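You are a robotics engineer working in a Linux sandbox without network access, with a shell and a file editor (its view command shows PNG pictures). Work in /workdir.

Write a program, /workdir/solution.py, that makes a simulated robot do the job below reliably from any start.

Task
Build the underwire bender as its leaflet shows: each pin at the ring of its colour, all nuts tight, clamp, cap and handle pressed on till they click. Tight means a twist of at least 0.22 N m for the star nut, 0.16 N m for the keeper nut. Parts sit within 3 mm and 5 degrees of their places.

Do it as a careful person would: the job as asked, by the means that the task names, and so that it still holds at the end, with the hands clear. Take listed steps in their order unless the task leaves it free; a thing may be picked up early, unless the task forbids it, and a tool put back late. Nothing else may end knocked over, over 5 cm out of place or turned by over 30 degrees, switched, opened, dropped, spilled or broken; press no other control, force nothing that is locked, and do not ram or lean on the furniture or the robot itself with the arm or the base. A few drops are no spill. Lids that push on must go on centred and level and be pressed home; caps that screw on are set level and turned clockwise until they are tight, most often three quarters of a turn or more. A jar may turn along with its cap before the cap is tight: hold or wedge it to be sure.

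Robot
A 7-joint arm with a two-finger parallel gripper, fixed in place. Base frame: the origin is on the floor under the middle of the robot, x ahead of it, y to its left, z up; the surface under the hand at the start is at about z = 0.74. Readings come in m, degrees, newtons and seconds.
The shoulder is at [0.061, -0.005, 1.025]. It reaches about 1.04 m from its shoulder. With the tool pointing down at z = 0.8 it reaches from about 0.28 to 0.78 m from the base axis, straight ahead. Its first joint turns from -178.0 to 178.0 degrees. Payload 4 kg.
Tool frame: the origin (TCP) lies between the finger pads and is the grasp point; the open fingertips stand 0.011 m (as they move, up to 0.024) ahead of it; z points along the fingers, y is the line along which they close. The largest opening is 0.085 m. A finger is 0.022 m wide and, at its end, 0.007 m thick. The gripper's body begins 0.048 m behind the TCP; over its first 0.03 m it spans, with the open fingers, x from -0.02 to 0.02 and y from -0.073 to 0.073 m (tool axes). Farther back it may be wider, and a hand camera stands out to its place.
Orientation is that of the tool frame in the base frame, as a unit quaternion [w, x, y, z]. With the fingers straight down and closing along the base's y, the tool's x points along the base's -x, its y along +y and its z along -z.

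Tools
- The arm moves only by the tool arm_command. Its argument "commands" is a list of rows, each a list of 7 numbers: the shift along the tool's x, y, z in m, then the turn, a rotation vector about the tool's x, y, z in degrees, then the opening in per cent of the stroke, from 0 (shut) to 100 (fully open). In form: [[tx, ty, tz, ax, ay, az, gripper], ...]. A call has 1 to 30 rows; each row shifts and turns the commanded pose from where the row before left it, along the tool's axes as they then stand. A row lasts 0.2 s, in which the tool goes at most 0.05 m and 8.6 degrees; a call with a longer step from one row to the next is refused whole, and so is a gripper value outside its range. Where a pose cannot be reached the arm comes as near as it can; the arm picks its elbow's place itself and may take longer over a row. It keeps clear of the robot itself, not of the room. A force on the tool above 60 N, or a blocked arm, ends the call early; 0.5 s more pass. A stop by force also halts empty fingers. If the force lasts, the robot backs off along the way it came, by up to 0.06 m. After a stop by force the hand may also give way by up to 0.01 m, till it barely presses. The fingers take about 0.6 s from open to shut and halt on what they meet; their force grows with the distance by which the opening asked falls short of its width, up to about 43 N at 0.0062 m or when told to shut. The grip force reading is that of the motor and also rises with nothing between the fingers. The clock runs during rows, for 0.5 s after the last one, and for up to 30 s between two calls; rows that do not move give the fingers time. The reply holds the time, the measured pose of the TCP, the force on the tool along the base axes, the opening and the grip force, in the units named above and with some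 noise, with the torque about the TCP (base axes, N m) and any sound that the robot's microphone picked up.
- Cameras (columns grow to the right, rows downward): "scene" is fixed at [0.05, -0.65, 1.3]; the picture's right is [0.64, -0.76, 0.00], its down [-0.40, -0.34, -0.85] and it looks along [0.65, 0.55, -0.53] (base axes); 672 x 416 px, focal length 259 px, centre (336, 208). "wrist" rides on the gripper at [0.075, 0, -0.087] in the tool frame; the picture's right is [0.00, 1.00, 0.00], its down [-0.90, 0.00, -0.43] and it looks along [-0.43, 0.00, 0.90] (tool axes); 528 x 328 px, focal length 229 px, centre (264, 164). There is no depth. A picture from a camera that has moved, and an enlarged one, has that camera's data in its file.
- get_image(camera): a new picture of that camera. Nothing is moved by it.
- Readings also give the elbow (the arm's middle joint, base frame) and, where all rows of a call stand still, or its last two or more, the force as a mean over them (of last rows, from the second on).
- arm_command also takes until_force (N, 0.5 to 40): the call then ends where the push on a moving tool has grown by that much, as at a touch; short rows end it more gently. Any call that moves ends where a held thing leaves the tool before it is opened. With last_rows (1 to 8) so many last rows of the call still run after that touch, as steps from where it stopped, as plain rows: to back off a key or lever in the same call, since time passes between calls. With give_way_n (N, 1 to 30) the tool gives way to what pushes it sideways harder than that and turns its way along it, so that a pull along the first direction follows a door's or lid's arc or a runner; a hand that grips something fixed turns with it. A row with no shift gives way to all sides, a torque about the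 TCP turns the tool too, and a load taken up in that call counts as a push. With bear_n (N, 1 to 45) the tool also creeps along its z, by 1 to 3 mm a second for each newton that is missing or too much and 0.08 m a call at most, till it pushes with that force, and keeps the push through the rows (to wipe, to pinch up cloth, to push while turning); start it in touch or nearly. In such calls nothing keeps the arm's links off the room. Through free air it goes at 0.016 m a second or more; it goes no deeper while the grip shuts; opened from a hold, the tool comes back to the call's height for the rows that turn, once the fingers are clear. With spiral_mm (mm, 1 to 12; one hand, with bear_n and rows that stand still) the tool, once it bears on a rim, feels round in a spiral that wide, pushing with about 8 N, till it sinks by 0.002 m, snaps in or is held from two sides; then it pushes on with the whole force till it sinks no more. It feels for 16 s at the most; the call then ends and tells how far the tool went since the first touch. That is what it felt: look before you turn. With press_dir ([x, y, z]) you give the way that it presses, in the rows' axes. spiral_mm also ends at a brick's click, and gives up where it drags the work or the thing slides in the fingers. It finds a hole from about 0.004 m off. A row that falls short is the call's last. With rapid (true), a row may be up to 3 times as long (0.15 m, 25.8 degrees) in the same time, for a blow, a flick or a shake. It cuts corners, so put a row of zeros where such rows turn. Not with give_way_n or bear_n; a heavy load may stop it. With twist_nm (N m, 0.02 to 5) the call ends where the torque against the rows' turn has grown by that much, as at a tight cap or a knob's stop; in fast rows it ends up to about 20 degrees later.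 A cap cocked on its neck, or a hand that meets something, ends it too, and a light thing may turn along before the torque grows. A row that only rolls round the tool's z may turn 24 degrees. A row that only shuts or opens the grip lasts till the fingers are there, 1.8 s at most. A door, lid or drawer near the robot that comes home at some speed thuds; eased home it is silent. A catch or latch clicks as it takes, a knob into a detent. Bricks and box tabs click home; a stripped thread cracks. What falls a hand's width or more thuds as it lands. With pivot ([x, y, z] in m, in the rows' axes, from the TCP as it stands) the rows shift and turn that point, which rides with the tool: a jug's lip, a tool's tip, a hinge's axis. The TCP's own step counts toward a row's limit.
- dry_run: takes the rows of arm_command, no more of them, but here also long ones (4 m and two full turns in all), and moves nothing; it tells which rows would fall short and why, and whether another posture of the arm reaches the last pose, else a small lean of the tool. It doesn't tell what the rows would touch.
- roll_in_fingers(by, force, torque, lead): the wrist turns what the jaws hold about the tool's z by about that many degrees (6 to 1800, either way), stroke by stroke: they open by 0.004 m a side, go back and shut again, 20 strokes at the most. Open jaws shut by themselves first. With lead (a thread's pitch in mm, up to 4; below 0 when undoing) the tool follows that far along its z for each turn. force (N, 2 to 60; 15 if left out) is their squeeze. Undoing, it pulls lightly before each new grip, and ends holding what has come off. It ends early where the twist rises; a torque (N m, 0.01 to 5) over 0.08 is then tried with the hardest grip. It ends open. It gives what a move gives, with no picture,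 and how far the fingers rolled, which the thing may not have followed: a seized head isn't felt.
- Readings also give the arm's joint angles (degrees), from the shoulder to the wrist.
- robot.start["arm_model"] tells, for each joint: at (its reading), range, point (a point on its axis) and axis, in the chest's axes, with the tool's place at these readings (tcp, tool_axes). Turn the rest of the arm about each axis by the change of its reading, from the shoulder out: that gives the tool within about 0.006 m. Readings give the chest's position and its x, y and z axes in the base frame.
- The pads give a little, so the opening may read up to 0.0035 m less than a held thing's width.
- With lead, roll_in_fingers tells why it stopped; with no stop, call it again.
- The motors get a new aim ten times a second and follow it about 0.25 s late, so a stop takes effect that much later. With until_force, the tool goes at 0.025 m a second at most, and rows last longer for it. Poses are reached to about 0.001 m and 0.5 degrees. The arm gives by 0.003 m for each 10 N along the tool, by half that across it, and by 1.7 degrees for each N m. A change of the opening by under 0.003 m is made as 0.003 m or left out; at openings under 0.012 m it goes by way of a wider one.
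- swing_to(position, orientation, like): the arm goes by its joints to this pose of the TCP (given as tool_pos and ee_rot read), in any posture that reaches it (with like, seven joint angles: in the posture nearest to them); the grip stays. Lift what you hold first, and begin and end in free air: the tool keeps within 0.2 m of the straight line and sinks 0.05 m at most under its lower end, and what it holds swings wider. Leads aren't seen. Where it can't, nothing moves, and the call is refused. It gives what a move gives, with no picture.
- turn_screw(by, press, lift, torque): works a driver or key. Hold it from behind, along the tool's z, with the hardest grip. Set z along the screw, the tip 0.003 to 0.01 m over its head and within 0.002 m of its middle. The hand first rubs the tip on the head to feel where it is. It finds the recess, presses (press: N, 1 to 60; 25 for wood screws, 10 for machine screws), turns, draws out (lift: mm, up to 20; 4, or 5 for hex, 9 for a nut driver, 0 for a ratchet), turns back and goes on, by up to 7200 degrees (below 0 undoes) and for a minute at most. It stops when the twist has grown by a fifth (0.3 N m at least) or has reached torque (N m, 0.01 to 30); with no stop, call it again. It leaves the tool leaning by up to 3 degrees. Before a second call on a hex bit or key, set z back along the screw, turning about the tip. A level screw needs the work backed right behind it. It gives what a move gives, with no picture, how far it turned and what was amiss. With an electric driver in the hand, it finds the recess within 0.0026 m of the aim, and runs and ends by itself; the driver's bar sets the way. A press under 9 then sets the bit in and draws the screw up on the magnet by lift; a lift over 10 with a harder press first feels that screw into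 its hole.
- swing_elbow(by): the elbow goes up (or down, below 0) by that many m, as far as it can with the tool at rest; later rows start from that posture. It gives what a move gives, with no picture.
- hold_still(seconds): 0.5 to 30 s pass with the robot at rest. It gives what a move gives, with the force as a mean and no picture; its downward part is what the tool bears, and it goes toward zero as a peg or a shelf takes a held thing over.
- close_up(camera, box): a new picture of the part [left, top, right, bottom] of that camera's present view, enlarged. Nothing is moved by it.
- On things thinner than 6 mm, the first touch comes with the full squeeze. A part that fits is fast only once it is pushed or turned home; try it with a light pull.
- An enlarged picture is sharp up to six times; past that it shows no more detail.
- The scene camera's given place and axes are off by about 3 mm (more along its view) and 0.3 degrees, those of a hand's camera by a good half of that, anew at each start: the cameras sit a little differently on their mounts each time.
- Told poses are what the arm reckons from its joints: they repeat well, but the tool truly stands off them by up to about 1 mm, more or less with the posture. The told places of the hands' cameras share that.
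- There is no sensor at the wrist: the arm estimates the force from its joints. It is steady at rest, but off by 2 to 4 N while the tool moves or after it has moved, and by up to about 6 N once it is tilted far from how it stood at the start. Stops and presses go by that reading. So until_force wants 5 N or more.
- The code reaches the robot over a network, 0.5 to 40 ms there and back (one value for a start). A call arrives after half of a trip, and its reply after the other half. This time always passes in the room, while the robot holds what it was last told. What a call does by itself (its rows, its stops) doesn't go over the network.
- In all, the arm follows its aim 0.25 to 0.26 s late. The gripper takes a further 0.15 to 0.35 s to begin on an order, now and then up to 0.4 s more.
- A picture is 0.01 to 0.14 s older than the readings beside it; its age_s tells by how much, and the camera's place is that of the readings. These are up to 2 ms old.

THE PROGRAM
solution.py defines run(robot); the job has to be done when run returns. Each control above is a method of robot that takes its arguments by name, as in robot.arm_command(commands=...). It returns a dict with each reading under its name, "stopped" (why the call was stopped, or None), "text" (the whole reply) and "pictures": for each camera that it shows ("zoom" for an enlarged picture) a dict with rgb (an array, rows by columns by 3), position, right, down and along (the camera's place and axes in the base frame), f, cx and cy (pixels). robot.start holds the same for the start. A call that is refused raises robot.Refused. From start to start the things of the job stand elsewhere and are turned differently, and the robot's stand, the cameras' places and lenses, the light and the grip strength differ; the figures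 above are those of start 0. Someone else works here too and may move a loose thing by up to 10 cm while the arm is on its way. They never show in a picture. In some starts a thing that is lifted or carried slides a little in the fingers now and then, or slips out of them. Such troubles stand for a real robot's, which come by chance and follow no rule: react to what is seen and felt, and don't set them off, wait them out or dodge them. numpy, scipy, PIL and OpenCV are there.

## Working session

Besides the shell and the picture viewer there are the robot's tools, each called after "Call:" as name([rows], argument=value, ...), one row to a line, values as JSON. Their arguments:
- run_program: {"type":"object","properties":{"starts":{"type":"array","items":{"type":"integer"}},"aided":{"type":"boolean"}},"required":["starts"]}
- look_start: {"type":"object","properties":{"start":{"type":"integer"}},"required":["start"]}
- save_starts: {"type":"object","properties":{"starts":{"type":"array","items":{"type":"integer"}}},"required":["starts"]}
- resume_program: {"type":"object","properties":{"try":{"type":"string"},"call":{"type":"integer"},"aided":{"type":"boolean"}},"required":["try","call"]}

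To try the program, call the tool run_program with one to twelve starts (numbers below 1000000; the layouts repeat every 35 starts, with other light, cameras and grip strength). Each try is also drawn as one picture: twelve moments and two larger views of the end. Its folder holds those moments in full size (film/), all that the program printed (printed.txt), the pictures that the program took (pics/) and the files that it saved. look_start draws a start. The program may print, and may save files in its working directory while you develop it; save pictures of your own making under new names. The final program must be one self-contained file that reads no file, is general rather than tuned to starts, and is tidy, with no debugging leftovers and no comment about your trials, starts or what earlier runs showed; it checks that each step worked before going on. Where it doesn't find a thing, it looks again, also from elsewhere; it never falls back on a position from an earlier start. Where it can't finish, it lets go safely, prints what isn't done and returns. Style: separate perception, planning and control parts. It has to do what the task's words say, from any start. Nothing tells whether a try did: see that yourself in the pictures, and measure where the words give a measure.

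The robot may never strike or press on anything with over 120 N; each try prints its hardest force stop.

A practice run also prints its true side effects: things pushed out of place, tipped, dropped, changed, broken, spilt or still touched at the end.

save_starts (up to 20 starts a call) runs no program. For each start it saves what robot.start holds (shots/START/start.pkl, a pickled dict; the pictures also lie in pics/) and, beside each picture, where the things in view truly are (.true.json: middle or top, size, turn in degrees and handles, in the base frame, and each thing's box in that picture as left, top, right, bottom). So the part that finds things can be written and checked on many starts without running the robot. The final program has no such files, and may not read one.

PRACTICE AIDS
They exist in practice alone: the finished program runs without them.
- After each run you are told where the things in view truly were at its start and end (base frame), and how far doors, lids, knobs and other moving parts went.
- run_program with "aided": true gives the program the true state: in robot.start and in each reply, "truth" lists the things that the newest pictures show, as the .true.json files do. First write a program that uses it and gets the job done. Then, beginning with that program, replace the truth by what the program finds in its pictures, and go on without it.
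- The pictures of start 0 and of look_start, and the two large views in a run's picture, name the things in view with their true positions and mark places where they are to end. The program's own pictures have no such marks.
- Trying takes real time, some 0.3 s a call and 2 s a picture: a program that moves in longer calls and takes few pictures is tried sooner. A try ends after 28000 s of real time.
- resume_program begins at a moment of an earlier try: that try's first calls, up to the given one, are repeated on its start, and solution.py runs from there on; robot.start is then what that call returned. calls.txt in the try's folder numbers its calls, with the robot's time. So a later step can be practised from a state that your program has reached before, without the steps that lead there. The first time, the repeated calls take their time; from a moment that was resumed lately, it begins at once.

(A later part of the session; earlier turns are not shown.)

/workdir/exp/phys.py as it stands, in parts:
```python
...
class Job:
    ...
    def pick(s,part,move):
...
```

```bash
cd /workdir; sed -n 84,152p src/h_job.py
```

```text
        """Makes out from close by and from several sides how a part lies, and whether it is the part at all."""
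        bench, guess, reach = self.bench, Sighting(0.0, part.name, part.pose), 0.5 * part.shape.size.max() + 0.025
        try:
            views = self._look_from(self.planner.viewpoints(part.middle, 0.13 + reach, 3), part.middle, 2.0 * reach)
        finally:
            part.pose = None
        centre = carry(inverse(bench.origin), guess.middle)[:2]
        finder = Finder([bench.account_for(view) for view in views], bench, centre - reach, centre + reach, close=True)
        seen = max(finder.sightings(part.name, True, guess.pose), key=bench.plausible)
        score = seen.score * (bench.plausible(seen) > 0.0)
        if score < self.CERTAIN_SCORE:
            bench.mistakes.append((part.name, guess.middle))
        else:
            part.last_seen = seen.middle
        if score < self.EXAMINED_SCORE:
            raise Trouble("it is not where it was seen")
        part.pose, part.doubtful = seen.pose, False

    def _close_look(self, part, pose, margin):
        view = self.arm.look(carry(pose, part.shape.middle), 1.15 * part.shape.size.max() + margin)
        return self.bench.screen(view, part)

    def inspect(self, part):
        """Makes sure from close by that a loose part is where it is thought to be, and refines its pose."""
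        seen = refine(self._close_look(part, part.pose, 0.03), self.bench.white, part.name, part.pose)
        if seen.score < self.CLOSE_SCORE:
            part.last_seen, part.pose = part.middle if part.last_seen is None else part.last_seen, None
            raise Trouble("it is not where it was seen")
        part.pose = seen.pose
        part.last_seen = part.middle

    def sight_hold(self, part, hold):
        """How a part sits in the fingers."""
        view = self.arm.look(carry(self.arm.pose @ hold, part.shape.middle), 1.1 * part.shape.size.max() + 0.02)
        hold, support = fit_hold(view, part.shape, hold)
        if support < 0.42:
            raise Trouble("it has shifted in the fingers")
        return hold

    def sight_seat(self, step, part, hold):
        """Where a step's part has to enter and where it has to end, as the camera sees it from this posture."""
        bench, view = self.bench, self.arm.look()

        def refit(thing, guess, freedom, pivot):
            bench.screen(view, thing).screens.append((part.shape, view.tool @ hold))
            pose = align([view], thing.shape, guess, freedom, 4.0, pivot)
            if edge_support([view], thing.shape, pose) < 0.45:
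                raise Trouble(f"the {thing.name} is not where it should be")
            return pose

        offset = refit(bench.base, bench.plate, on_bench(MM, 0.2, 0.5 * MM), bench.seat(step)[:3, 3]) @ inverse(bench.plate)
        if step.carrier or step.through:
            other = bench.seated(step.carrier or step.through)
            guess = offset @ other.pose
            other.pose = inverse(offset) @ refit(other, guess, on_bench(0.5 * MM, 1.5, 0.3 * MM), guess[:3, 3])
        seat = offset @ bench.seat(step)
        if not step.through:
            return seat[:3, 3], seat
        return np.append(carry(offset @ other.pose, np.array(step.seat) * MM)[:2], seat[2, 3]), seat

    def find_on_peg(self, part, step):
        """Looks for a part on the line of its seat, and tells whether it is there."""
        seat = self.bench.seat(step)
        view = self._close_look(part, seat, 0.05)
        freedom = on_bench(0.5 * MM, float(not part.is_round), MM)
        found = [rate([view], self.bench.white, part.name, shifted(seat, height * MM * UP), freedom, 4.0, CLOSE_SLACK)
                 for height in np.arange(0.0, step.entry + 2.0, 3.0)]
        least = max(self.CLOSE_SCORE, 0.9 * max(seen.score for seen in found))
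        part.pose = next((seen.pose for seen in found if seen.score >= least), None)
```

Call:
run_program(starts=[199,200,201,202,203,204,205,206,207,208,209,175])

```text
start 199: the program ran to its end; ended at 1464 s after 549 calls; force stops 0; side effects: none; picture: runs/042_start199/film.png
truly, at the start (base frame, m): thrust washer middle [0.48, 0.396, 0.744], turned -104.0 degrees; bending arm middle [0.636, 0.258, 0.757], turned -5.0 degrees; black lock pin middle [0.489, -0.08, 0.766], turned -140.0 degrees; green stop pin middle [0.659, -0.097, 0.78], turned -90.0 degrees; red stop pin middle [0.703, -0.097, 0.78], turned -90.0 degrees; wire former middle [0.818, 0.429, 0.751], turned 74.0 degrees; bending roller middle [0.724, 0.354, 0.747], turned -127.0 degrees; guide roller middle [0.458, 0.003, 0.747], turned 122.0 degrees; guide roller middle [0.499, 0.056, 0.747], turned -158.0 degrees; guide roller middle [0.568, -0.15, 0.747], turned 118.0 degrees; keeper plate middle [0.477, 0.136, 0.744], turned 72.0 degrees; star nut middle [0.543, 0.334, 0.749], turned -92.0 degrees; wire clamp middle [0.47, 0.28, 0.748], turned -121.0 degrees; arm handle middle [0.715, -0.151, 0.752], turned -116.0 degrees; keeper nut middle [0.619, -0.187, 0.749], turned -65.0 degrees; keeper nut middle [0.661, -0.281, 0.749], turned -74.0 degrees
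truly, at the end (base frame, m): bending arm middle [0.62, 0.028, 0.781], turned -90.0 degrees; black lock pin middle [0.619, -0.006, 0.771], turned -169.0 degrees; green stop pin middle [0.693, 0.064, 0.762], turned -70.0 degrees; red stop pin middle [0.687, 0.13, 0.762], turned -69.0 degrees; wire former middle [0.619, 0.079, 0.785], turned -90.0 degrees; bending roller middle [0.62, 0.028, 0.781], turned 151.0 degrees; guide roller middle [0.58, 0.215, 0.78], turned -138.0 degrees; keeper plate middle [0.567, 0.19, 0.791], turned -90.0 degrees; star nut middle [0.619, 0.091, 0.805], turned -133.0 degrees; wire clamp middle [0.583, 0.097, 0.793], turned 179.0 degrees; roller cap middle [0.62, 0.028, 0.796], turned 7.0 degrees; arm handle middle [0.62, -0.04, 0.805], turned -138.0 degrees; keeper nut middle [0.58, 0.215, 0.804], turned 9.0 degrees; keeper nut middle [0.58, 0.165, 0.804], turned 59.0 degrees; underwire bender leaflet middle [0.87, 0.132, 0.873], turned -89.0 degrees; yellow plug middle [0.675, -0.325, 0.747], turned -90.0 degrees
bending roller: it is not where it was seen; trying again
guide roller: a free move fell short (stopped in row 5: the held thing left the tool; the commanded pose is now the measured one); trying again
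The bender is built.

start 200: the program ran to its end; ended at 1424 s after 539 calls; force stops 0; side effects: none; picture: runs/042_start200/film.png
truly, at the start (base frame, m): thrust washer middle [0.638, -0.003, 0.744], turned -98.0 degrees; bending arm middle [0.534, 0.287, 0.757], turned -178.0 degrees; black lock pin middle [0.529, -0.15, 0.766], turned -12.0 degrees; green stop pin middle [0.559, -0.097, 0.78], turned -90.0 degrees; red stop pin middle [0.603, -0.097, 0.78], turned -90.0 degrees; wire former middle [0.701, 0.344, 0.751], turned -92.0 degrees; bending roller middle [0.44, 0.472, 0.747], turned 34.0 degrees; guide roller middle [0.552, -0.044, 0.747], turned -20.0 degrees; guide roller middle [0.361, 0.084, 0.747], turned 148.0 degrees; guide roller middle [0.406, -0.027, 0.747], turned 138.0 degrees; keeper plate middle [0.406, -0.282, 0.744], turned -177.0 degrees; star nut middle [0.409, 0.346, 0.749], turned 50.0 degrees; wire clamp middle [0.415, 0.295, 0.748], turned 83.0 degrees; roller cap middle [0.587, 0.345, 0.746], turned 148.0 degrees; arm handle middle [0.609, -0.241, 0.752], turned -59.0 degrees; keeper nut middle [0.379, -0.107, 0.749], turned 152.0 degrees
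truly, at the end (base frame, m): bending arm middle [0.52, 0.028, 0.781], turned -90.0 degrees; black lock pin middle [0.52, -0.006, 0.772], turned -31.0 degrees; green stop pin middle [0.593, 0.064, 0.762], turned -69.0 degrees; red stop pin middle [0.587, 0.13, 0.762], turned -70.0 degrees; wire former middle [0.519, 0.079, 0.785], turned -90.0 degrees; bending roller middle [0.52, 0.028, 0.781], turned 64.0 degrees; guide roller middle [0.48, 0.215, 0.78], turned 111.0 degrees; keeper plate middle [0.467, 0.191, 0.791], turned -90.0 degrees; star nut middle [0.519, 0.091, 0.805], turned 4.0 degrees; wire clamp middle [0.483, 0.097, 0.793], turned 12.0 degrees; roller cap middle [0.52, 0.028, 0.796], turned 157.0 degrees; arm handle middle [0.52, -0.04, 0.805], turned -20.0 degrees; keeper nut middle [0.48, 0.165, 0.804], turned -129.0 degrees; keeper nut middle [0.48, 0.215, 0.804], turned 70.0 degrees; underwire bender leaflet middle [0.791, 0.05, 0.873], turned -90.0 degrees
bending arm: a free move fell short (stopped in row 2: the held thing left the tool; the commanded pose is now the measured one); trying again
arm handle: a free move fell short (stopped in row 27: the held thing left the tool; the commanded pose is now the measured one); trying again
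The bender is built.

start 201: the program ran to its end; ended at 1236 s after 480 calls; force stops 0; side effects: none; picture: runs/042_start201/film.png
truly, at the start (base frame, m): thrust washer middle [0.717, 0.308, 0.744], turned 84.0 degrees; bending arm middle [0.511, -0.083, 0.757], turned -84.0 degrees; black lock pin middle [0.678, -0.086, 0.766], turned 161.0 degrees; green stop pin middle [0.659, -0.147, 0.78], turned -90.0 degrees; red stop pin middle [0.703, -0.147, 0.78], turned -90.0 degrees; wire former middle [0.463, 0.142, 0.751], turned 171.0 degrees; bending roller middle [0.636, 0.325, 0.747], turned 4.0 degrees; guide roller middle [0.51, -0.334, 0.747], turned -60.0 degrees; guide roller middle [0.744, 0.087, 0.747], turned -149.0 degrees; guide roller middle [0.75, -0.086, 0.747], turned 50.0 degrees; keeper plate middle [0.565, -0.252, 0.744], turned 170.0 degrees; star nut middle [0.53, 0.239, 0.749], turned 135.0 degrees; wire clamp middle [0.464, 0.312, 0.748], turned -134.0 degrees; roller cap middle [0.58, 0.43, 0.746], turned 177.0 degrees; arm handle middle [0.735, -0.21, 0.752], turned 177.0 degrees; keeper nut middle [0.673, -0.263, 0.749], turned 10.0 degrees
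truly, at the end (base frame, m): bending arm middle [0.619, -0.022, 0.781], turned -90.0 degrees; black lock pin middle [0.619, -0.056, 0.771], turned 121.0 degrees; green stop pin middle [0.693, 0.015, 0.762], turned -80.0 degrees; red stop pin middle [0.687, 0.08, 0.762], turned -70.0 degrees; wire former middle [0.619, 0.029, 0.785], turned -90.0 degrees; bending roller middle [0.62, -0.022, 0.781], turned 24.0 degrees; guide roller middle [0.58, 0.165, 0.78], turned 20.0 degrees; guide roller middle [0.554, 0.14, 0.78], turned 50.0 degrees; guide roller middle [0.58, 0.115, 0.78], turned 70.0 degrees; keeper plate middle [0.567, 0.139, 0.791], turned -90.0 degrees; star nut middle [0.619, 0.041, 0.805], turned 84.0 degrees; wire clamp middle [0.583, 0.047, 0.793], turned 155.0 degrees; roller cap middle [0.619, -0.022, 0.796], turned 98.0 degrees; arm handle middle [0.62, -0.09, 0.805], turned -88.0 degrees; keeper nut middle [0.58, 0.165, 0.804], turned 84.0 degrees; keeper nut middle [0.58, 0.115, 0.804], turned 41.0 degrees
The bender is built.

start 202: the program ran to its end; ended at 1207 s after 460 calls; force stops 0; side effects: none; picture: runs/042_start202/film.png
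truly, at the start (base frame, m): thrust washer middle [0.527, 0.193, 0.744], turned -75.0 degrees; bending arm middle [0.537, 0.069, 0.757], turned -84.0 degrees; black lock pin middle [0.673, 0.005, 0.766], turned 88.0 degrees; green stop pin middle [0.709, -0.047, 0.78], turned -90.0 degrees; red stop pin middle [0.753, -0.047, 0.78], turned -90.0 degrees; wire former middle [0.751, 0.453, 0.751], turned -146.0 degrees; bending roller middle [0.506, 0.417, 0.747], turned -65.0 degrees; guide roller middle [0.725, -0.161, 0.747], turned 121.0 degrees; guide roller middle [0.611, -0.003, 0.747], turned -150.0 degrees; keeper plate middle [0.543, -0.088, 0.744], turned 5.0 degrees; star nut middle [0.636, 0.353, 0.749], turned -133.0 degrees; wire clamp middle [0.576, 0.35, 0.748], turned -20.0 degrees; roller cap middle [0.666, 0.425, 0.746], turned -13.0 degrees; arm handle middle [0.789, -0.198, 0.752], turned -115.0 degrees; keeper nut middle [0.78, -0.114, 0.749], turned -125.0 degrees; keeper nut middle [0.628, -0.124, 0.749], turned -57.0 degrees
truly, at the end (base frame, m): bending arm middle [0.67, 0.078, 0.781], turned -89.0 degrees; black lock pin middle [0.67, 0.044, 0.772], turned 139.0 degrees; green stop pin middle [0.742, 0.114, 0.762], turned -80.0 degrees; red stop pin middle [0.737, 0.18, 0.762], turned -80.0 degrees; wire former middle [0.669, 0.129, 0.785], turned -90.0 degrees; bending roller middle [0.669, 0.078, 0.781], turned -16.0 degrees; guide roller middle [0.63, 0.265, 0.78], turned 171.0 degrees; keeper plate middle [0.618, 0.24, 0.791], turned -90.0 degrees; star nut middle [0.669, 0.141, 0.805], turned -175.0 degrees; wire clamp middle [0.633, 0.147, 0.793], turned -80.0 degrees; roller cap middle [0.67, 0.078, 0.796], turned 0.0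 degrees; arm handle middle [0.67, 0.01, 0.805], turned 121.0 degrees; keeper nut middle [0.63, 0.215, 0.804], turned -52.0 degrees; keeper nut middle [0.63, 0.265, 0.804], turned 15.0 degrees; underwire bender leaflet middle [0.918, 0.154, 0.873], turned -89.0 degrees; yellow plug middle [0.725, -0.275, 0.747], turned -90.0 degrees
The bender is built.

start 203: the program ran to its end; ended at 1349 s after 494 calls; force stops 0; side effects: none; picture: runs/042_start203/film.png
truly, at the start (base frame, m): thrust washer middle [0.412, 0.462, 0.744], turned 81.0 degrees; bending arm middle [0.377, 0.204, 0.757], turned 120.0 degrees; black lock pin middle [0.429, -0.071, 0.766], turned -68.0 degrees; green stop pin middle [0.559, -0.097, 0.78], turned -90.0 degrees; red stop pin middle [0.603, -0.097, 0.78], turned -90.0 degrees; wire former middle [0.716, 0.387, 0.751], turned 76.0 degrees; bending roller middle [0.351, 0.461, 0.747], turned 83.0 degrees; guide roller middle [0.449, -0.139, 0.747], turned -136.0 degrees; guide roller middle [0.375, 0.05, 0.747], turned -25.0 degrees; guide roller middle [0.634, -0.025, 0.747], turned 39.0 degrees; keeper plate middle [0.481, -0.226, 0.744], turned 151.0 degrees; star nut middle [0.571, 0.329, 0.749], turned 101.0 degrees; wire clamp middle [0.383, 0.323, 0.748], turned 69.0 degrees; roller cap middle [0.47, 0.286, 0.746], turned -153.0 degrees; arm handle middle [0.617, -0.242, 0.752], turned -90.0 degrees; keeper nut middle [0.527, -0.154, 0.749], turned 2.0 degrees
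truly, at the end (base frame, m): bending arm middle [0.52, 0.028, 0.781], turned -90.0 degrees; black lock pin middle [0.519, -0.006, 0.771], turned -108.0 degrees; green stop pin middle [0.593, 0.065, 0.762], turned -70.0 degrees; red stop pin middle [0.587, 0.13, 0.762], turned -70.0 degrees; wire former middle [0.519, 0.08, 0.785], turned -90.0 degrees; bending roller middle [0.52, 0.029, 0.781], turned 113.0 degrees; guide roller middle [0.479, 0.215, 0.78], turned -76.0 degrees; guide roller middle [0.454, 0.19, 0.78], turned -35.0 degrees; guide roller middle [0.48, 0.165, 0.78], turned 49.0 degrees; keeper plate middle [0.467, 0.191, 0.791], turned -90.0 degrees; star nut middle [0.519, 0.091, 0.805], turned 54.0 degrees; wire clamp middle [0.483, 0.097, 0.793], turned -11.0 degrees; roller cap middle [0.52, 0.028, 0.796], turned -143.0 degrees; arm handle middle [0.52, -0.04, 0.805], turned 156.0 degrees; keeper nut middle [0.48, 0.165, 0.804], turned 92.0 degrees; keeper nut middle [0.48, 0.215, 0.804], turned -96.0 degrees
thrust washer: the fingers did not close on it; trying again
The bender is built.

start 204: the program ran to its end; ended at 1170 s after 452 calls; force stops 0; side effects: none; picture: runs/042_start204/film.png
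truly, at the start (base frame, m): thrust washer middle [0.507, 0.305, 0.744], turned 176.0 degrees; bending arm middle [0.717, 0.384, 0.757], turned -11.0 degrees; black lock pin middle [0.479, -0.073, 0.766], turned -89.0 degrees; green stop pin middle [0.609, -0.147, 0.78], turned -90.0 degrees; red stop pin middle [0.653, -0.147, 0.78], turned -90.0 degrees; wire former middle [0.643, 0.264, 0.751], turned 109.0 degrees; bending roller middle [0.411, 0.331, 0.747], turned 89.0 degrees; guide roller middle [0.423, 0.115, 0.747], turned -63.0 degrees; guide roller middle [0.668, -0.267, 0.747], turned -100.0 degrees; guide roller middle [0.449, 0.069, 0.747], turned 170.0 degrees; keeper plate middle [0.507, -0.162, 0.744], turned -54.0 degrees; star nut middle [0.531, 0.238, 0.749], turned -104.0 degrees; wire clamp middle [0.443, 0.234, 0.748], turned -158.0 degrees; roller cap middle [0.509, 0.403, 0.746], turned 14.0 degrees; arm handle middle [0.672, -0.105, 0.771], turned -105.0 degrees; keeper nut middle [0.551, -0.254, 0.749], turned -82.0 degrees
truly, at the end (base frame, m): bending arm middle [0.57, -0.022, 0.781], turned -90.0 degrees; black lock pin middle [0.569, -0.056, 0.771], turned -119.0 degrees; green stop pin middle [0.642, 0.014, 0.762], turned -70.0 degrees; red stop pin middle [0.637, 0.08, 0.762], turned -69.0 degrees; wire former middle [0.569, 0.03, 0.785], turned -90.0 degrees; bending roller middle [0.569, -0.022, 0.781], turned 138.0 degrees; guide roller middle [0.53, 0.165, 0.78], turned -39.0 degrees; guide roller middle [0.531, 0.115, 0.78], turned 130.0 degrees; keeper plate middle [0.517, 0.14, 0.791], turned -90.0 degrees; star nut middle [0.569, 0.041, 0.805], turned -160.0 degrees; wire clamp middle [0.533, 0.047, 0.793], turned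 143.0 degrees; roller cap middle [0.57, -0.022, 0.796], turned -66.0 degrees; arm handle middle [0.57, -0.09, 0.805], turned -35.0 degrees; keeper nut middle [0.53, 0.165, 0.804], turned -3.0 degrees; keeper nut middle [0.53, 0.115, 0.804], turned 165.0 degrees; underwire bender leaflet middle [0.839, 0.045, 0.873], turned -89.0 degrees
The bender is built.

start 205: the program ran to its end; ended at 1251 s after 469 calls; force stops 0; side effects: none; picture: runs/042_start205/film.png
truly, at the start (base frame, m): thrust washer middle [0.583, 0.522, 0.744], turned -144.0 degrees; bending arm middle [0.547, 0.306, 0.757], turned -9.0 degrees; black lock pin middle [0.416, -0.005, 0.766], turned -179.0 degrees; green stop pin middle [0.559, -0.047, 0.78], turned -90.0 degrees; red stop pin middle [0.603, -0.047, 0.78], turned -90.0 degrees; wire former middle [0.56, 0.41, 0.751], turned -93.0 degrees; bending roller middle [0.651, 0.412, 0.747], turned 3.0 degrees; guide roller middle [0.363, -0.205, 0.747], turned -77.0 degrees; guide roller middle [0.621, 0.003, 0.747], turned -177.0 degrees; guide roller middle [0.558, -0.161, 0.747], turned 135.0 degrees; keeper plate middle [0.472, -0.204, 0.744], turned 115.0 degrees; star nut middle [0.454, 0.425, 0.749], turned 124.0 degrees; wire clamp middle [0.377, 0.486, 0.748], turned 83.0 degrees; roller cap middle [0.471, 0.532, 0.746], turned -68.0 degrees; arm handle middle [0.723, -0.151, 0.752], turned -124.0 degrees; keeper nut middle [0.517, -0.115, 0.749], turned -110.0 degrees
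truly, at the end (base frame, m): bending arm middle [0.52, 0.078, 0.781], turned -89.0 degrees; black lock pin middle [0.52, 0.044, 0.772], turned -125.0 degrees; green stop pin middle [0.593, 0.114, 0.762], turned -70.0 degrees; red stop pin middle [0.587, 0.18, 0.762], turned -70.0 degrees; wire former middle [0.519, 0.13, 0.785], turned -90.0 degrees; bending roller middle [0.52, 0.078, 0.781], turned -117.0 degrees; guide roller middle [0.454, 0.24, 0.78], turned -46.0 degrees; guide roller middle [0.48, 0.215, 0.78], turned 82.0 degrees; guide roller middle [0.48, 0.265, 0.78], turned -166.0 degrees; keeper plate middle [0.467, 0.241, 0.791], turned -90.0 degrees; star nut middle [0.519, 0.141, 0.805], turned 68.0 degrees; wire clamp middle [0.483, 0.147, 0.793], turned -6.0 degrees; roller cap middle [0.52, 0.078, 0.796], turned -78.0 degrees; arm handle middle [0.521, 0.01, 0.805], turned 121.0 degrees; keeper nut middle [0.48, 0.215, 0.804], turned -48.0 degrees; keeper nut middle [0.48, 0.265, 0.804], turned 67.0 degrees
The bender is built.

start 206: the program ran to its end; ended at 1176 s after 438 calls; force stops 0; side effects: none; picture: runs/042_start206/film.png
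truly, at the start (base frame, m): thrust washer middle [0.528, 0.422, 0.744], turned -19.0 degrees; bending arm middle [0.397, 0.319, 0.757], turned 88.0 degrees; black lock pin middle [0.5, 0.002, 0.766], turned 101.0 degrees; green stop pin middle [0.609, -0.047, 0.78], turned -90.0 degrees; red stop pin middle [0.653, -0.047, 0.78], turned -90.0 degrees; wire former middle [0.662, 0.496, 0.751], turned -66.0 degrees; bending roller middle [0.45, 0.297, 0.747], turned -102.0 degrees; guide roller middle [0.433, 0.138, 0.747], turned 83.0 degrees; guide roller middle [0.415, -0.267, 0.747], turned 149.0 degrees; guide roller middle [0.562, -0.231, 0.747], turned -20.0 degrees; keeper plate middle [0.442, 0.032, 0.744], turned 108.0 degrees; star nut middle [0.581, 0.347, 0.749], turned -56.0 degrees; wire clamp middle [0.463, 0.415, 0.748], turned -52.0 degrees; roller cap middle [0.481, 0.489, 0.746], turned -78.0 degrees; arm handle middle [0.635, -0.207, 0.752], turned 137.0 degrees; keeper nut middle [0.464, -0.149, 0.749], turned -46.0 degrees
truly, at the end (base frame, m): bending arm middle [0.569, 0.078, 0.781], turned -90.0 degrees; black lock pin middle [0.569, 0.044, 0.771], turned 151.0 degrees; green stop pin middle [0.643, 0.115, 0.762], turned -79.0 degrees; red stop pin middle [0.636, 0.18, 0.762], turned -70.0 degrees; wire former middle [0.569, 0.129, 0.785], turned -90.0 degrees; bending roller middle [0.57, 0.078, 0.781], turned -52.0 degrees; guide roller middle [0.504, 0.24, 0.78], turned 63.0 degrees; guide roller middle [0.53, 0.265, 0.78], turned -142.0 degrees; guide roller middle [0.53, 0.215, 0.78], turned -30.0 degrees; keeper plate middle [0.517, 0.24, 0.791], turned -90.0 degrees; star nut middle [0.569, 0.141, 0.805], turned -87.0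 degrees; wire clamp middle [0.533, 0.147, 0.793], turned -132.0 degrees; roller cap middle [0.569, 0.078, 0.796], turned -88.0 degrees; arm handle middle [0.57, 0.01, 0.805], turned -98.0 degrees; keeper nut middle [0.53, 0.265, 0.804], turned 23.0 degrees; keeper nut middle [0.53, 0.215, 0.804], turned 93.0 degrees
The bender is built.

start 207: the program ran to its end; ended at 1199 s after 452 calls; force stops 0; side effects: none; picture: runs/042_start207/film.png
truly, at the start (base frame, m): thrust washer middle [0.433, 0.053, 0.744], turned 67.0 degrees; bending arm middle [0.621, 0.284, 0.757], turned -10.0 degrees; black lock pin middle [0.599, -0.052, 0.766], turned 91.0 degrees; green stop pin middle [0.609, -0.097, 0.78], turned -90.0 degrees; red stop pin middle [0.653, -0.097, 0.78], turned -90.0 degrees; wire former middle [0.762, 0.394, 0.751], turned 89.0 degrees; bending roller middle [0.406, 0.122, 0.747], turned 64.0 degrees; guide roller middle [0.696, -0.038, 0.747], turned -53.0 degrees; guide roller middle [0.476, -0.061, 0.747], turned -129.0 degrees; guide roller middle [0.407, -0.114, 0.747], turned -67.0 degrees; keeper plate middle [0.479, -0.166, 0.744], turned -154.0 degrees; star nut middle [0.541, 0.44, 0.749], turned 1.0 degrees; wire clamp middle [0.425, 0.479, 0.748], turned 88.0 degrees; roller cap middle [0.492, 0.445, 0.746], turned -81.0 degrees; arm handle middle [0.729, -0.153, 0.752], turned -68.0 degrees; keeper nut middle [0.598, -0.204, 0.749], turned 7.0 degrees
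truly, at the end (base frame, m): bending arm middle [0.569, 0.028, 0.781], turned -90.0 degrees; black lock pin middle [0.569, -0.006, 0.771], turned 54.0 degrees; green stop pin middle [0.643, 0.065, 0.762], turned -70.0 degrees; red stop pin middle [0.637, 0.13, 0.762], turned -70.0 degrees; wire former middle [0.569, 0.079, 0.785], turned -90.0 degrees; bending roller middle [0.569, 0.028, 0.781], turned 134.0 degrees; guide roller middle [0.504, 0.19, 0.78], turned 58.0 degrees; guide roller middle [0.53, 0.215, 0.78], turned -69.0 degrees; keeper plate middle [0.517, 0.191, 0.791], turned -90.0 degrees; star nut middle [0.569, 0.091, 0.805], turned -52.0 degrees; wire clamp middle [0.533, 0.097, 0.793], turned 7.0 degrees; roller cap middle [0.569, 0.028, 0.796], turned -92.0 degrees; arm handle middle [0.568, -0.04, 0.805], turned 71.0 degrees; keeper nut middle [0.53, 0.215, 0.804], turned 76.0 degrees; keeper nut middle [0.53, 0.165, 0.804], turned -147.0 degrees; underwire bender leaflet middle [0.831, 0.103, 0.873], turned -90.0 degrees
The bender is built.

start 208: the program ran to its end; ended at 1271 s after 461 calls; force stops 0; side effects: none; picture: runs/042_start208/film.png
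truly, at the start (base frame, m): thrust washer middle [0.503, 0.199, 0.744], turned 74.0 degrees; bending arm middle [0.609, 0.316, 0.757], turned 11.0 degrees; black lock pin middle [0.771, 0.023, 0.766], turned 54.0 degrees; green stop pin middle [0.709, -0.047, 0.78], turned -90.0 degrees; red stop pin middle [0.753, -0.047, 0.78], turned -90.0 degrees; wire former middle [0.841, 0.458, 0.751], turned -47.0 degrees; bending roller middle [0.498, 0.402, 0.747], turned 93.0 degrees; guide roller middle [0.54, -0.176, 0.747], turned 175.0 degrees; guide roller middle [0.544, 0.05, 0.747], turned 22.0 degrees; guide roller middle [0.791, -0.037, 0.747], turned 151.0 degrees; keeper plate middle [0.885, -0.137, 0.744], turned 161.0 degrees; star nut middle [0.655, 0.432, 0.749], turned 12.0 degrees; wire clamp middle [0.555, 0.44, 0.748], turned 37.0 degrees; roller cap middle [0.605, 0.414, 0.746], turned -89.0 degrees; arm handle middle [0.801, -0.151, 0.771], turned -91.0 degrees; keeper nut middle [0.629, -0.032, 0.749], turned -108.0 degrees
truly, at the end (base frame, m): bending arm middle [0.67, 0.078, 0.781], turned -89.0 degrees; black lock pin middle [0.67, 0.044, 0.772], turned 104.0 degrees; green stop pin middle [0.743, 0.115, 0.762], turned -80.0 degrees; red stop pin middle [0.737, 0.18, 0.762], turned -80.0 degrees; wire former middle [0.669, 0.129, 0.785], turned -90.0 degrees; bending roller middle [0.67, 0.078, 0.781], turned 143.0 degrees; guide roller middle [0.63, 0.265, 0.78], turned -125.0 degrees; guide roller middle [0.63, 0.215, 0.78], turned -18.0 degrees; keeper plate middle [0.617, 0.239, 0.791], turned -90.0 degrees; star nut middle [0.669, 0.141, 0.805], turned -39.0 degrees; wire clamp middle [0.633, 0.147, 0.793], turned -33.0 degrees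; roller cap middle [0.67, 0.078, 0.796], turned -88.0 degrees; arm handle middle [0.67, 0.01, 0.805], turned -81.0 degrees; keeper nut middle [0.63, 0.215, 0.804], turned -49.0 degrees; keeper nut middle [0.63, 0.265, 0.804], turned 14.0 degrees; underwire bender leaflet middle [0.932, 0.152, 0.873], turned -92.0 degrees
bending arm: it is not where it was seen; trying again
The bender is built.

start 209: the program ran to its end; ended at 1348 s after 523 calls; force stops 0; side effects: none; picture: runs/042_start209/film.png
truly, at the start (base frame, m): thrust washer middle [0.453, 0.191, 0.744], turned -135.0 degrees; bending arm middle [0.477, 0.38, 0.757], turned -28.0 degrees; black lock pin middle [0.519, 0.045, 0.766], turned -91.0 degrees; green stop pin middle [0.609, 0.003, 0.78], turned -90.0 degrees; red stop pin middle [0.653, 0.003, 0.78], turned -90.0 degrees; wire former middle [0.702, 0.537, 0.751], turned 116.0 degrees; bending roller middle [0.441, 0.293, 0.747], turned 146.0 degrees; guide roller middle [0.7, 0.179, 0.747], turned 6.0 degrees; guide roller middle [0.505, -0.17, 0.747], turned -68.0 degrees; guide roller middle [0.464, 0.091, 0.747], turned -100.0 degrees; keeper plate middle [0.451, 0.02, 0.744], turned 56.0 degrees; star nut middle [0.526, 0.505, 0.749], turned -102.0 degrees; wire clamp middle [0.575, 0.546, 0.748], turned -104.0 degrees; roller cap middle [0.469, 0.549, 0.746], turned -160.0 degrees; arm handle middle [0.749, -0.097, 0.752], turned 112.0 degrees; keeper nut middle [0.676, 0.071, 0.749], turned -7.0 degrees
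truly, at the end (base frame, m): bending arm middle [0.569, 0.128, 0.781], turned -90.0 degrees; black lock pin middle [0.569, 0.094, 0.771], turned -60.0 degrees; green stop pin middle [0.642, 0.164, 0.762], turned -80.0 degrees; red stop pin middle [0.637, 0.23, 0.762], turned -70.0 degrees; wire former middle [0.569, 0.179, 0.785], turned -90.0 degrees; bending roller middle [0.569, 0.128, 0.781], turned -164.0 degrees; guide roller middle [0.53, 0.315, 0.78], turned -8.0 degrees; guide roller middle [0.53, 0.265, 0.78], turned -149.0 degrees; keeper plate middle [0.517, 0.29, 0.791], turned -90.0 degrees; star nut middle [0.569, 0.191, 0.805], turned -154.0 degrees; wire clamp middle [0.533, 0.197, 0.793], turned -174.0 degrees; roller cap middle [0.569, 0.128, 0.796], turned -170.0 degrees; arm handle middle [0.57, 0.06, 0.805], turned -129.0 degrees; keeper nut middle [0.53, 0.265, 0.804], turned 93.0 degrees; keeper nut middle [0.53, 0.315, 0.804], turned 43.0 degrees; underwire bender leaflet middle [0.831, 0.203, 0.873], turned -90.0 degrees
The bender is built.

start 175: the program ran to its end; ended at 1308 s after 525 calls; force stops 0; side effects: none; picture: runs/042_start175/film.png
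truly, at the start (base frame, m): thrust washer middle [0.404, 0.273, 0.744], turned 179.0 degrees; bending arm middle [0.593, 0.4, 0.757], turned -18.0 degrees; black lock pin middle [0.439, 0.053, 0.766], turned -93.0 degrees; green stop pin middle [0.609, 0.003, 0.78], turned -90.0 degrees; red stop pin middle [0.653, 0.003, 0.78], turned -90.0 degrees; wire former middle [0.692, 0.537, 0.751], turned -14.0 degrees; bending roller middle [0.534, 0.493, 0.747], turned -14.0 degrees; guide roller middle [0.44, -0.046, 0.747], turned -10.0 degrees; guide roller middle [0.478, 0.041, 0.747], turned -73.0 degrees; guide roller middle [0.438, 0.114, 0.747], turned -163.0 degrees; keeper plate middle [0.722, -0.105, 0.744], turned -58.0 degrees; star nut middle [0.534, 0.566, 0.749], turned 176.0 degrees; wire clamp middle [0.458, 0.455, 0.748], turned 13.0 degrees; roller cap middle [0.587, 0.575, 0.746], turned 52.0 degrees; arm handle middle [0.625, -0.05, 0.752], turned 128.0 degrees; keeper nut middle [0.511, -0.132, 0.749], turned 98.0 degrees
truly, at the end (base frame, m): bending arm middle [0.57, 0.128, 0.781], turned -89.0 degrees; black lock pin middle [0.569, 0.094, 0.771], turned -53.0 degrees; green stop pin middle [0.643, 0.164, 0.762], turned -80.0 degrees; red stop pin middle [0.637, 0.23, 0.762], turned -70.0 degrees; wire former middle [0.569, 0.179, 0.785], turned -90.0 degrees; bending roller middle [0.57, 0.129, 0.781], turned -44.0 degrees; guide roller middle [0.53, 0.314, 0.78], turned -12.0 degrees; guide roller middle [0.53, 0.265, 0.78], turned 148.0 degrees; keeper plate middle [0.517, 0.29, 0.791], turned -90.0 degrees; star nut middle [0.569, 0.191, 0.805], turned 117.0 degrees; wire clamp middle [0.533, 0.197, 0.793], turned -67.0 degrees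; roller cap middle [0.57, 0.128, 0.796], turned 63.0 degrees; arm handle middle [0.57, 0.06, 0.805], turned -142.0 degrees; keeper nut middle [0.53, 0.315, 0.804], turned 169.0 degrees; keeper nut middle [0.53, 0.265, 0.804], turned -51.0 degrees; underwire bender leaflet middle [0.81, 0.199, 0.873], turned -93.0 degrees
The bender is built.
```

```bash
cd /workdir; cmp solution.py sol_042.py && echo same; ls runs/042_start199 runs/042_start199/film | head -40; for d in runs/042_*; do echo "== $d"; cat $d/printed.txt; done; sed -n 140,165p src/b_kit.py
```

```text
same
runs/042_start199:
calls.txt
film
film.png
pics
printed.txt
solution.py

runs/042_start199/film:
00_0s.png
01_32s.png
02_64s.png
03_122s.png
04_158s.png
05_205s.png
06_419s.png
07_546s.png
08_683s.png
09_857s.png
10_1176s.png
11_1464s.png
== runs/042_start175
The bender is built.
== runs/042_start199
bending roller: it is not where it was seen; trying again
guide roller: a free move fell short (stopped in row 5: the held thing left the tool; the commanded pose is now the measured one); trying again
The bender is built.
== runs/042_start200
bending arm: a free move fell short (stopped in row 2: the held thing left the tool; the commanded pose is now the measured one); trying again
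arm handle: a free move fell short (stopped in row 27: the held thing left the tool; the commanded pose is now the measured one); trying again
The bender is built.
== runs/042_start201
The bender is built.
== runs/042_start202
The bender is built.
== runs/042_start203
thrust washer: the fingers did not close on it; trying again
The bender is built.
== runs/042_start204
The bender is built.
== runs/042_start205
The bender is built.
== runs/042_start206
The bender is built.
== runs/042_start207
The bender is built.
== runs/042_start208
bending arm: it is not where it was seen; trying again
The bender is built.
== runs/042_start209
The bender is built.
    carrier: str = None     # the part that bears the seat; None for the base plate
    through: str = None     # a part whose hole it passes on its way to the seat
    twist: float = 0.0      # N m, the least that counts as tight
    lead: float = 0.0       # of the thread


STEPS = [
    Step("thrust washer", (0, 0, 0), 50),
    Step("bending arm", (0, 0, 8), 42),
    Step("black lock pin", (*LOCK_HOLE, -11.5), 29, through="bending arm"),
    Step("wire former", (0, 0, 18), 32),
    Step("star nut", (0, 0, 40), 10, "screw", twist=0.22, lead=1.5),
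    Step("bending roller", (*ROLLER_PEG, 9), 24.5, carrier="bending arm"),
    Step("wire clamp", (*CLAMP_PEG, 10), 11, "press", "wire former"),
    Step("arm handle", (*HANDLE_PEG, 9), 22, "press", "bending arm"),
    Step("roller cap", (*ROLLER_PEG, 24.5), 9, "press", "bending arm"),
    *[Step("guide roller", (*stud, 17), entry) for stud, entry in zip(STUDS, (30, 30, 24))],
    Step("keeper plate", (-99, -39, 31), 16),
    *[Step("keeper nut", (*stud, 39), 8, "screw", twist=0.16, lead=1.25) for stud in STUDS[:2]],
    *[Step(name, (0, 0, -11), 11) for name in STOP_PINS],       # measured from the ring of the pin's colour
]


@dataclass(eq=False)
class Part:
    name: str
```

View /workdir/runs/042_start200/film.png

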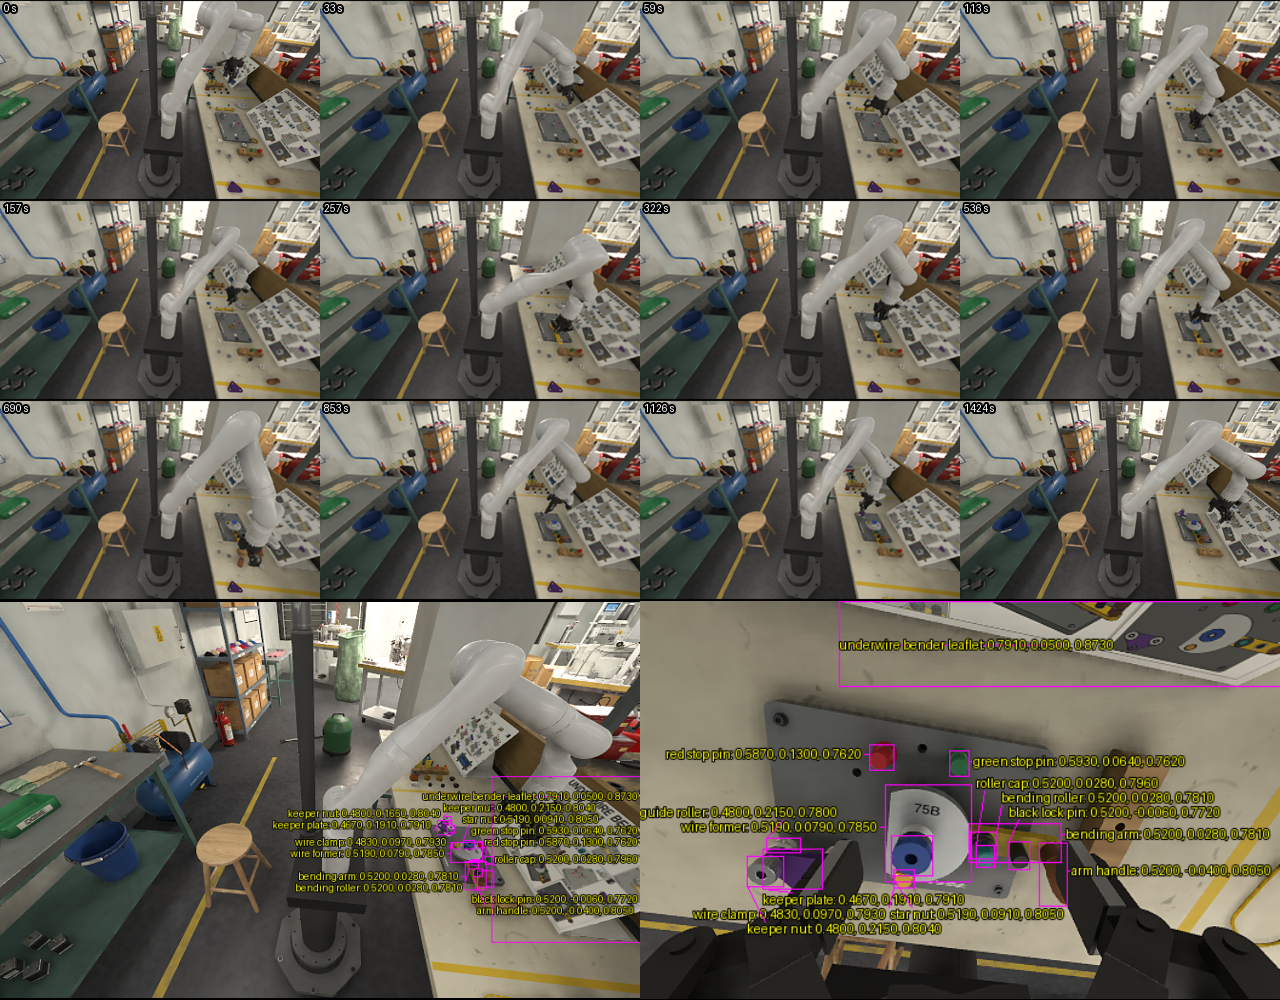

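View /workdir/runs/042_start175/film.png

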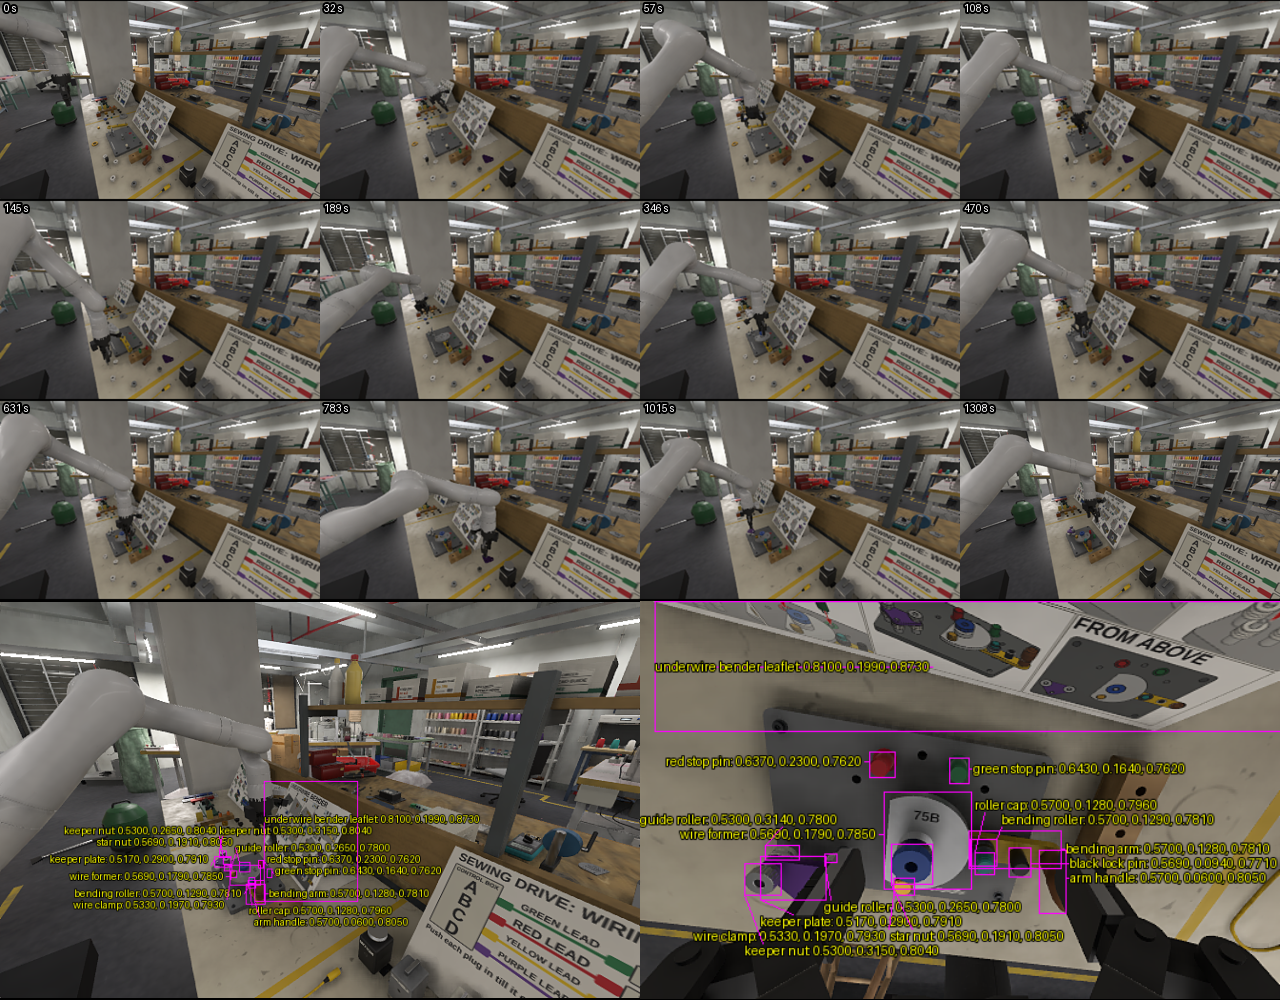

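```bash
cd /workdir; ls runs/042_start200/pics | wc -l; ls runs/042_start200/pics | grep png | tail -45 | tr '\n' ' '; echo; grep -n "roll_in" runs/042_start200/calls.txt | tr '\n' ';'; echo; cat mont.py; grep -n "#" solution.py | grep -v "=====" | cut -c1-170; sed -n 1,22p solution.py
```

```text
226
314_zoom.png 320_zoom.png 328_zoom.png 334_zoom.png 335_wrist.png 342_zoom.png 352_zoom.png 354_zoom.png 360_zoom.png 361_wrist.png 369_zoom.png 382_zoom.png 384_zoom.png 390_zoom.png 391_wrist.png 397_zoom.png 399_zoom.png 406_zoom.png 407_wrist.png 415_zoom.png 417_zoom.png 423_zoom.png 424_wrist.png 429_zoom.png 431_zoom.png 438_zoom.png 440_zoom.png 441_wrist.png 448_zoom.png 450_zoom.png 456_zoom.png 457_wrist.png 496_zoom.png 498_zoom.png 504_zoom.png 505_wrist.png 550_zoom.png 552_zoom.png 558_zoom.png 559_wrist.png 564_zoom.png 566_zoom.png 572_zoom.png 573_wrist.png 581_zoom.png 
161:161 395.1 s roll_in_fingers;162:162 455.1 s roll_in_fingers;163:163 508.6 s roll_in_fingers;426:426 998.1 s roll_in_fingers;427:427 1069.1 s roll_in_fingers;428:428 1115.8 s roll_in_fingers;474:474 1233.3 s roll_in_fingers;475:475 1304.3 s roll_in_fingers;476:476 1350.5 s roll_in_fingers;
import sys
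from PIL import Image, ImageDraw
def mont(files,out,cols=4,scale=1.0):
    ims=[Image.open(f).convert('RGB') for f in files]
    w,h=int(max(i.width for i in ims)*scale),int(max(i.height for i in ims)*scale)
    W=Image.new('RGB',(w*cols,h*((len(ims)+cols-1)//cols)))
    for k,(im,f) in enumerate(zip(ims,files)):
        im=im.resize((int(im.width*scale),int(im.height*scale)),Image.LANCZOS)
        ImageDraw.Draw(im).text((3,3),f.split('/')[-1][:-4],fill=(255,0,255))
        W.paste(im,((k%cols)*w,(k//cols)*h))
    W.save(out)
if __name__=='__main__':
    mont(sys.argv[4:],sys.argv[1],int(sys.argv[2]),float(sys.argv[3]))
25:MISHAPS = (Trouble, ArithmeticError, LookupError, TypeError, ValueError, cv2.error)     # odd pictures may upset a fit
278:# The base plate's frame: origin on its top at the centre post, x toward the lock hole, y toward the leaflet.
333:# Lettering and drawings: points on them and a radius round each, in mm.
339:LEDGES = (8.0 * MM, PLATE_THICKNESS, 24.0 * MM, RACK_HEIGHT, 45.0 * MM, 56.0 * MM)    # where a fallen part may rest
341:# Colours against that of the bench: lightness, how far it may vary, redness, yellowness.
355:TIPPED_LEANS = {"keeper nut": (64.0,), "star nut": (45.0,)}     # stepped parts may also rest on two rims
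364:    point: tuple            # midway between them
366:    depth: float            # how far the fingertips pass that point while the part stands upright
367:    across: tuple = None    # the line of closing; None on a round body
393:    seat: tuple             # where the part's origin goes, in the frame of its carrier
394:    entry: float            # how far above the seat it first meets its peg or hole
395:    fit: str = "loose"      # or "press" or "screw"
396:    carrier: str = None     # the part that bears the seat; None for the base plate
397:    through: str = None     # a part whose hole it passes on its way to the seat
398:    twist: float = 0.0      # N m, the least that counts as tight
399:    lead: float = 0.0       # of the thread
415:    *[Step(name, (0, 0, -11), 11) for name in STOP_PINS],       # measured from the ring of the pin's colour
422:    pose: np.ndarray = None         # None while it is held or lost
424:    doubtful: bool = False          # it may have tipped over or rolled
425:    last_seen: np.ndarray = None    # where to begin a search for it
482:        self.novelty = np.ones(self.rgb.shape[:2], np.float32)      # 0 where an edge is accounted for
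483:        self.relief = np.zeros(self.rgb.shape[:2], np.float32)      # how high over the bench a known thing shows
787:CLOSE_SLACK = 2.0       # gloss makes colours less sure from close by
1297:# Where the fingertips meet a part to shove it: on top or not, mm ahead and aside of its middle, share of its height, cost.
1302:# How far a route rises, draws in toward the base and goes aside, and whether the hand is put upright; the shortest first.
1415:    placing: callable       # gives (cost, place) for a pinch and a hold
1437:        self.failures = []      # (part, tool pose) of grasps and shoves that are not to be repeated
"""Builds the underwire bender from its kit, in the order of its leaflet.

Sections: geometry, models of the kit, perception, planning, control, the job.
Lengths are in metres (the kit's drawings in millimetres), angles in degrees.
"""
import contextlib
import itertools
from dataclasses import dataclass
from functools import cached_property, partial

import cv2
import numpy as np
from scipy import ndimage
from scipy.spatial import cKDTree
from scipy.spatial.transform import Rotation

MM = 1e-3
UP = np.array([0.0, 0.0, 1.0])


class Trouble(Exception):
    """A step did not work; it may be tried again."""
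```

```bash
cd /workdir; cat > exp/final_check.py <<'E'
import glob, os
from PIL import Image, ImageDraw
def sheet(pick, out):
    W=Image.new('RGB',(528*3,328*4))
    for k,d in enumerate(sorted(glob.glob('runs/042_start*'))):
        f=pick(d); im=Image.open(f).convert('RGB').resize((528,328))
        ImageDraw.Draw(im).text((3,3),d[-3:]+' '+os.path.basename(f),fill=(255,0,255))
        W.paste(im,((k%3)*528,(k//3)*328))
    W.save(out)
def pics(d,kind): return sorted(glob.glob(d+'/pics/*_%s.png'%kind),key=lambda f:int(os.path.basename(f).split('_')[0]))
# the wrist picture taken over the keeper plate's seat is the 5th last (2 pins, 2 nuts, plate)
sheet(lambda d: pics(d,'wrist')[-5],'v/rollers.png')
sheet(lambda d: pics(d,'zoom')[-9],'v/nuts.png')
E
python3 -m exp.final_check
```

```text
(no output)
```

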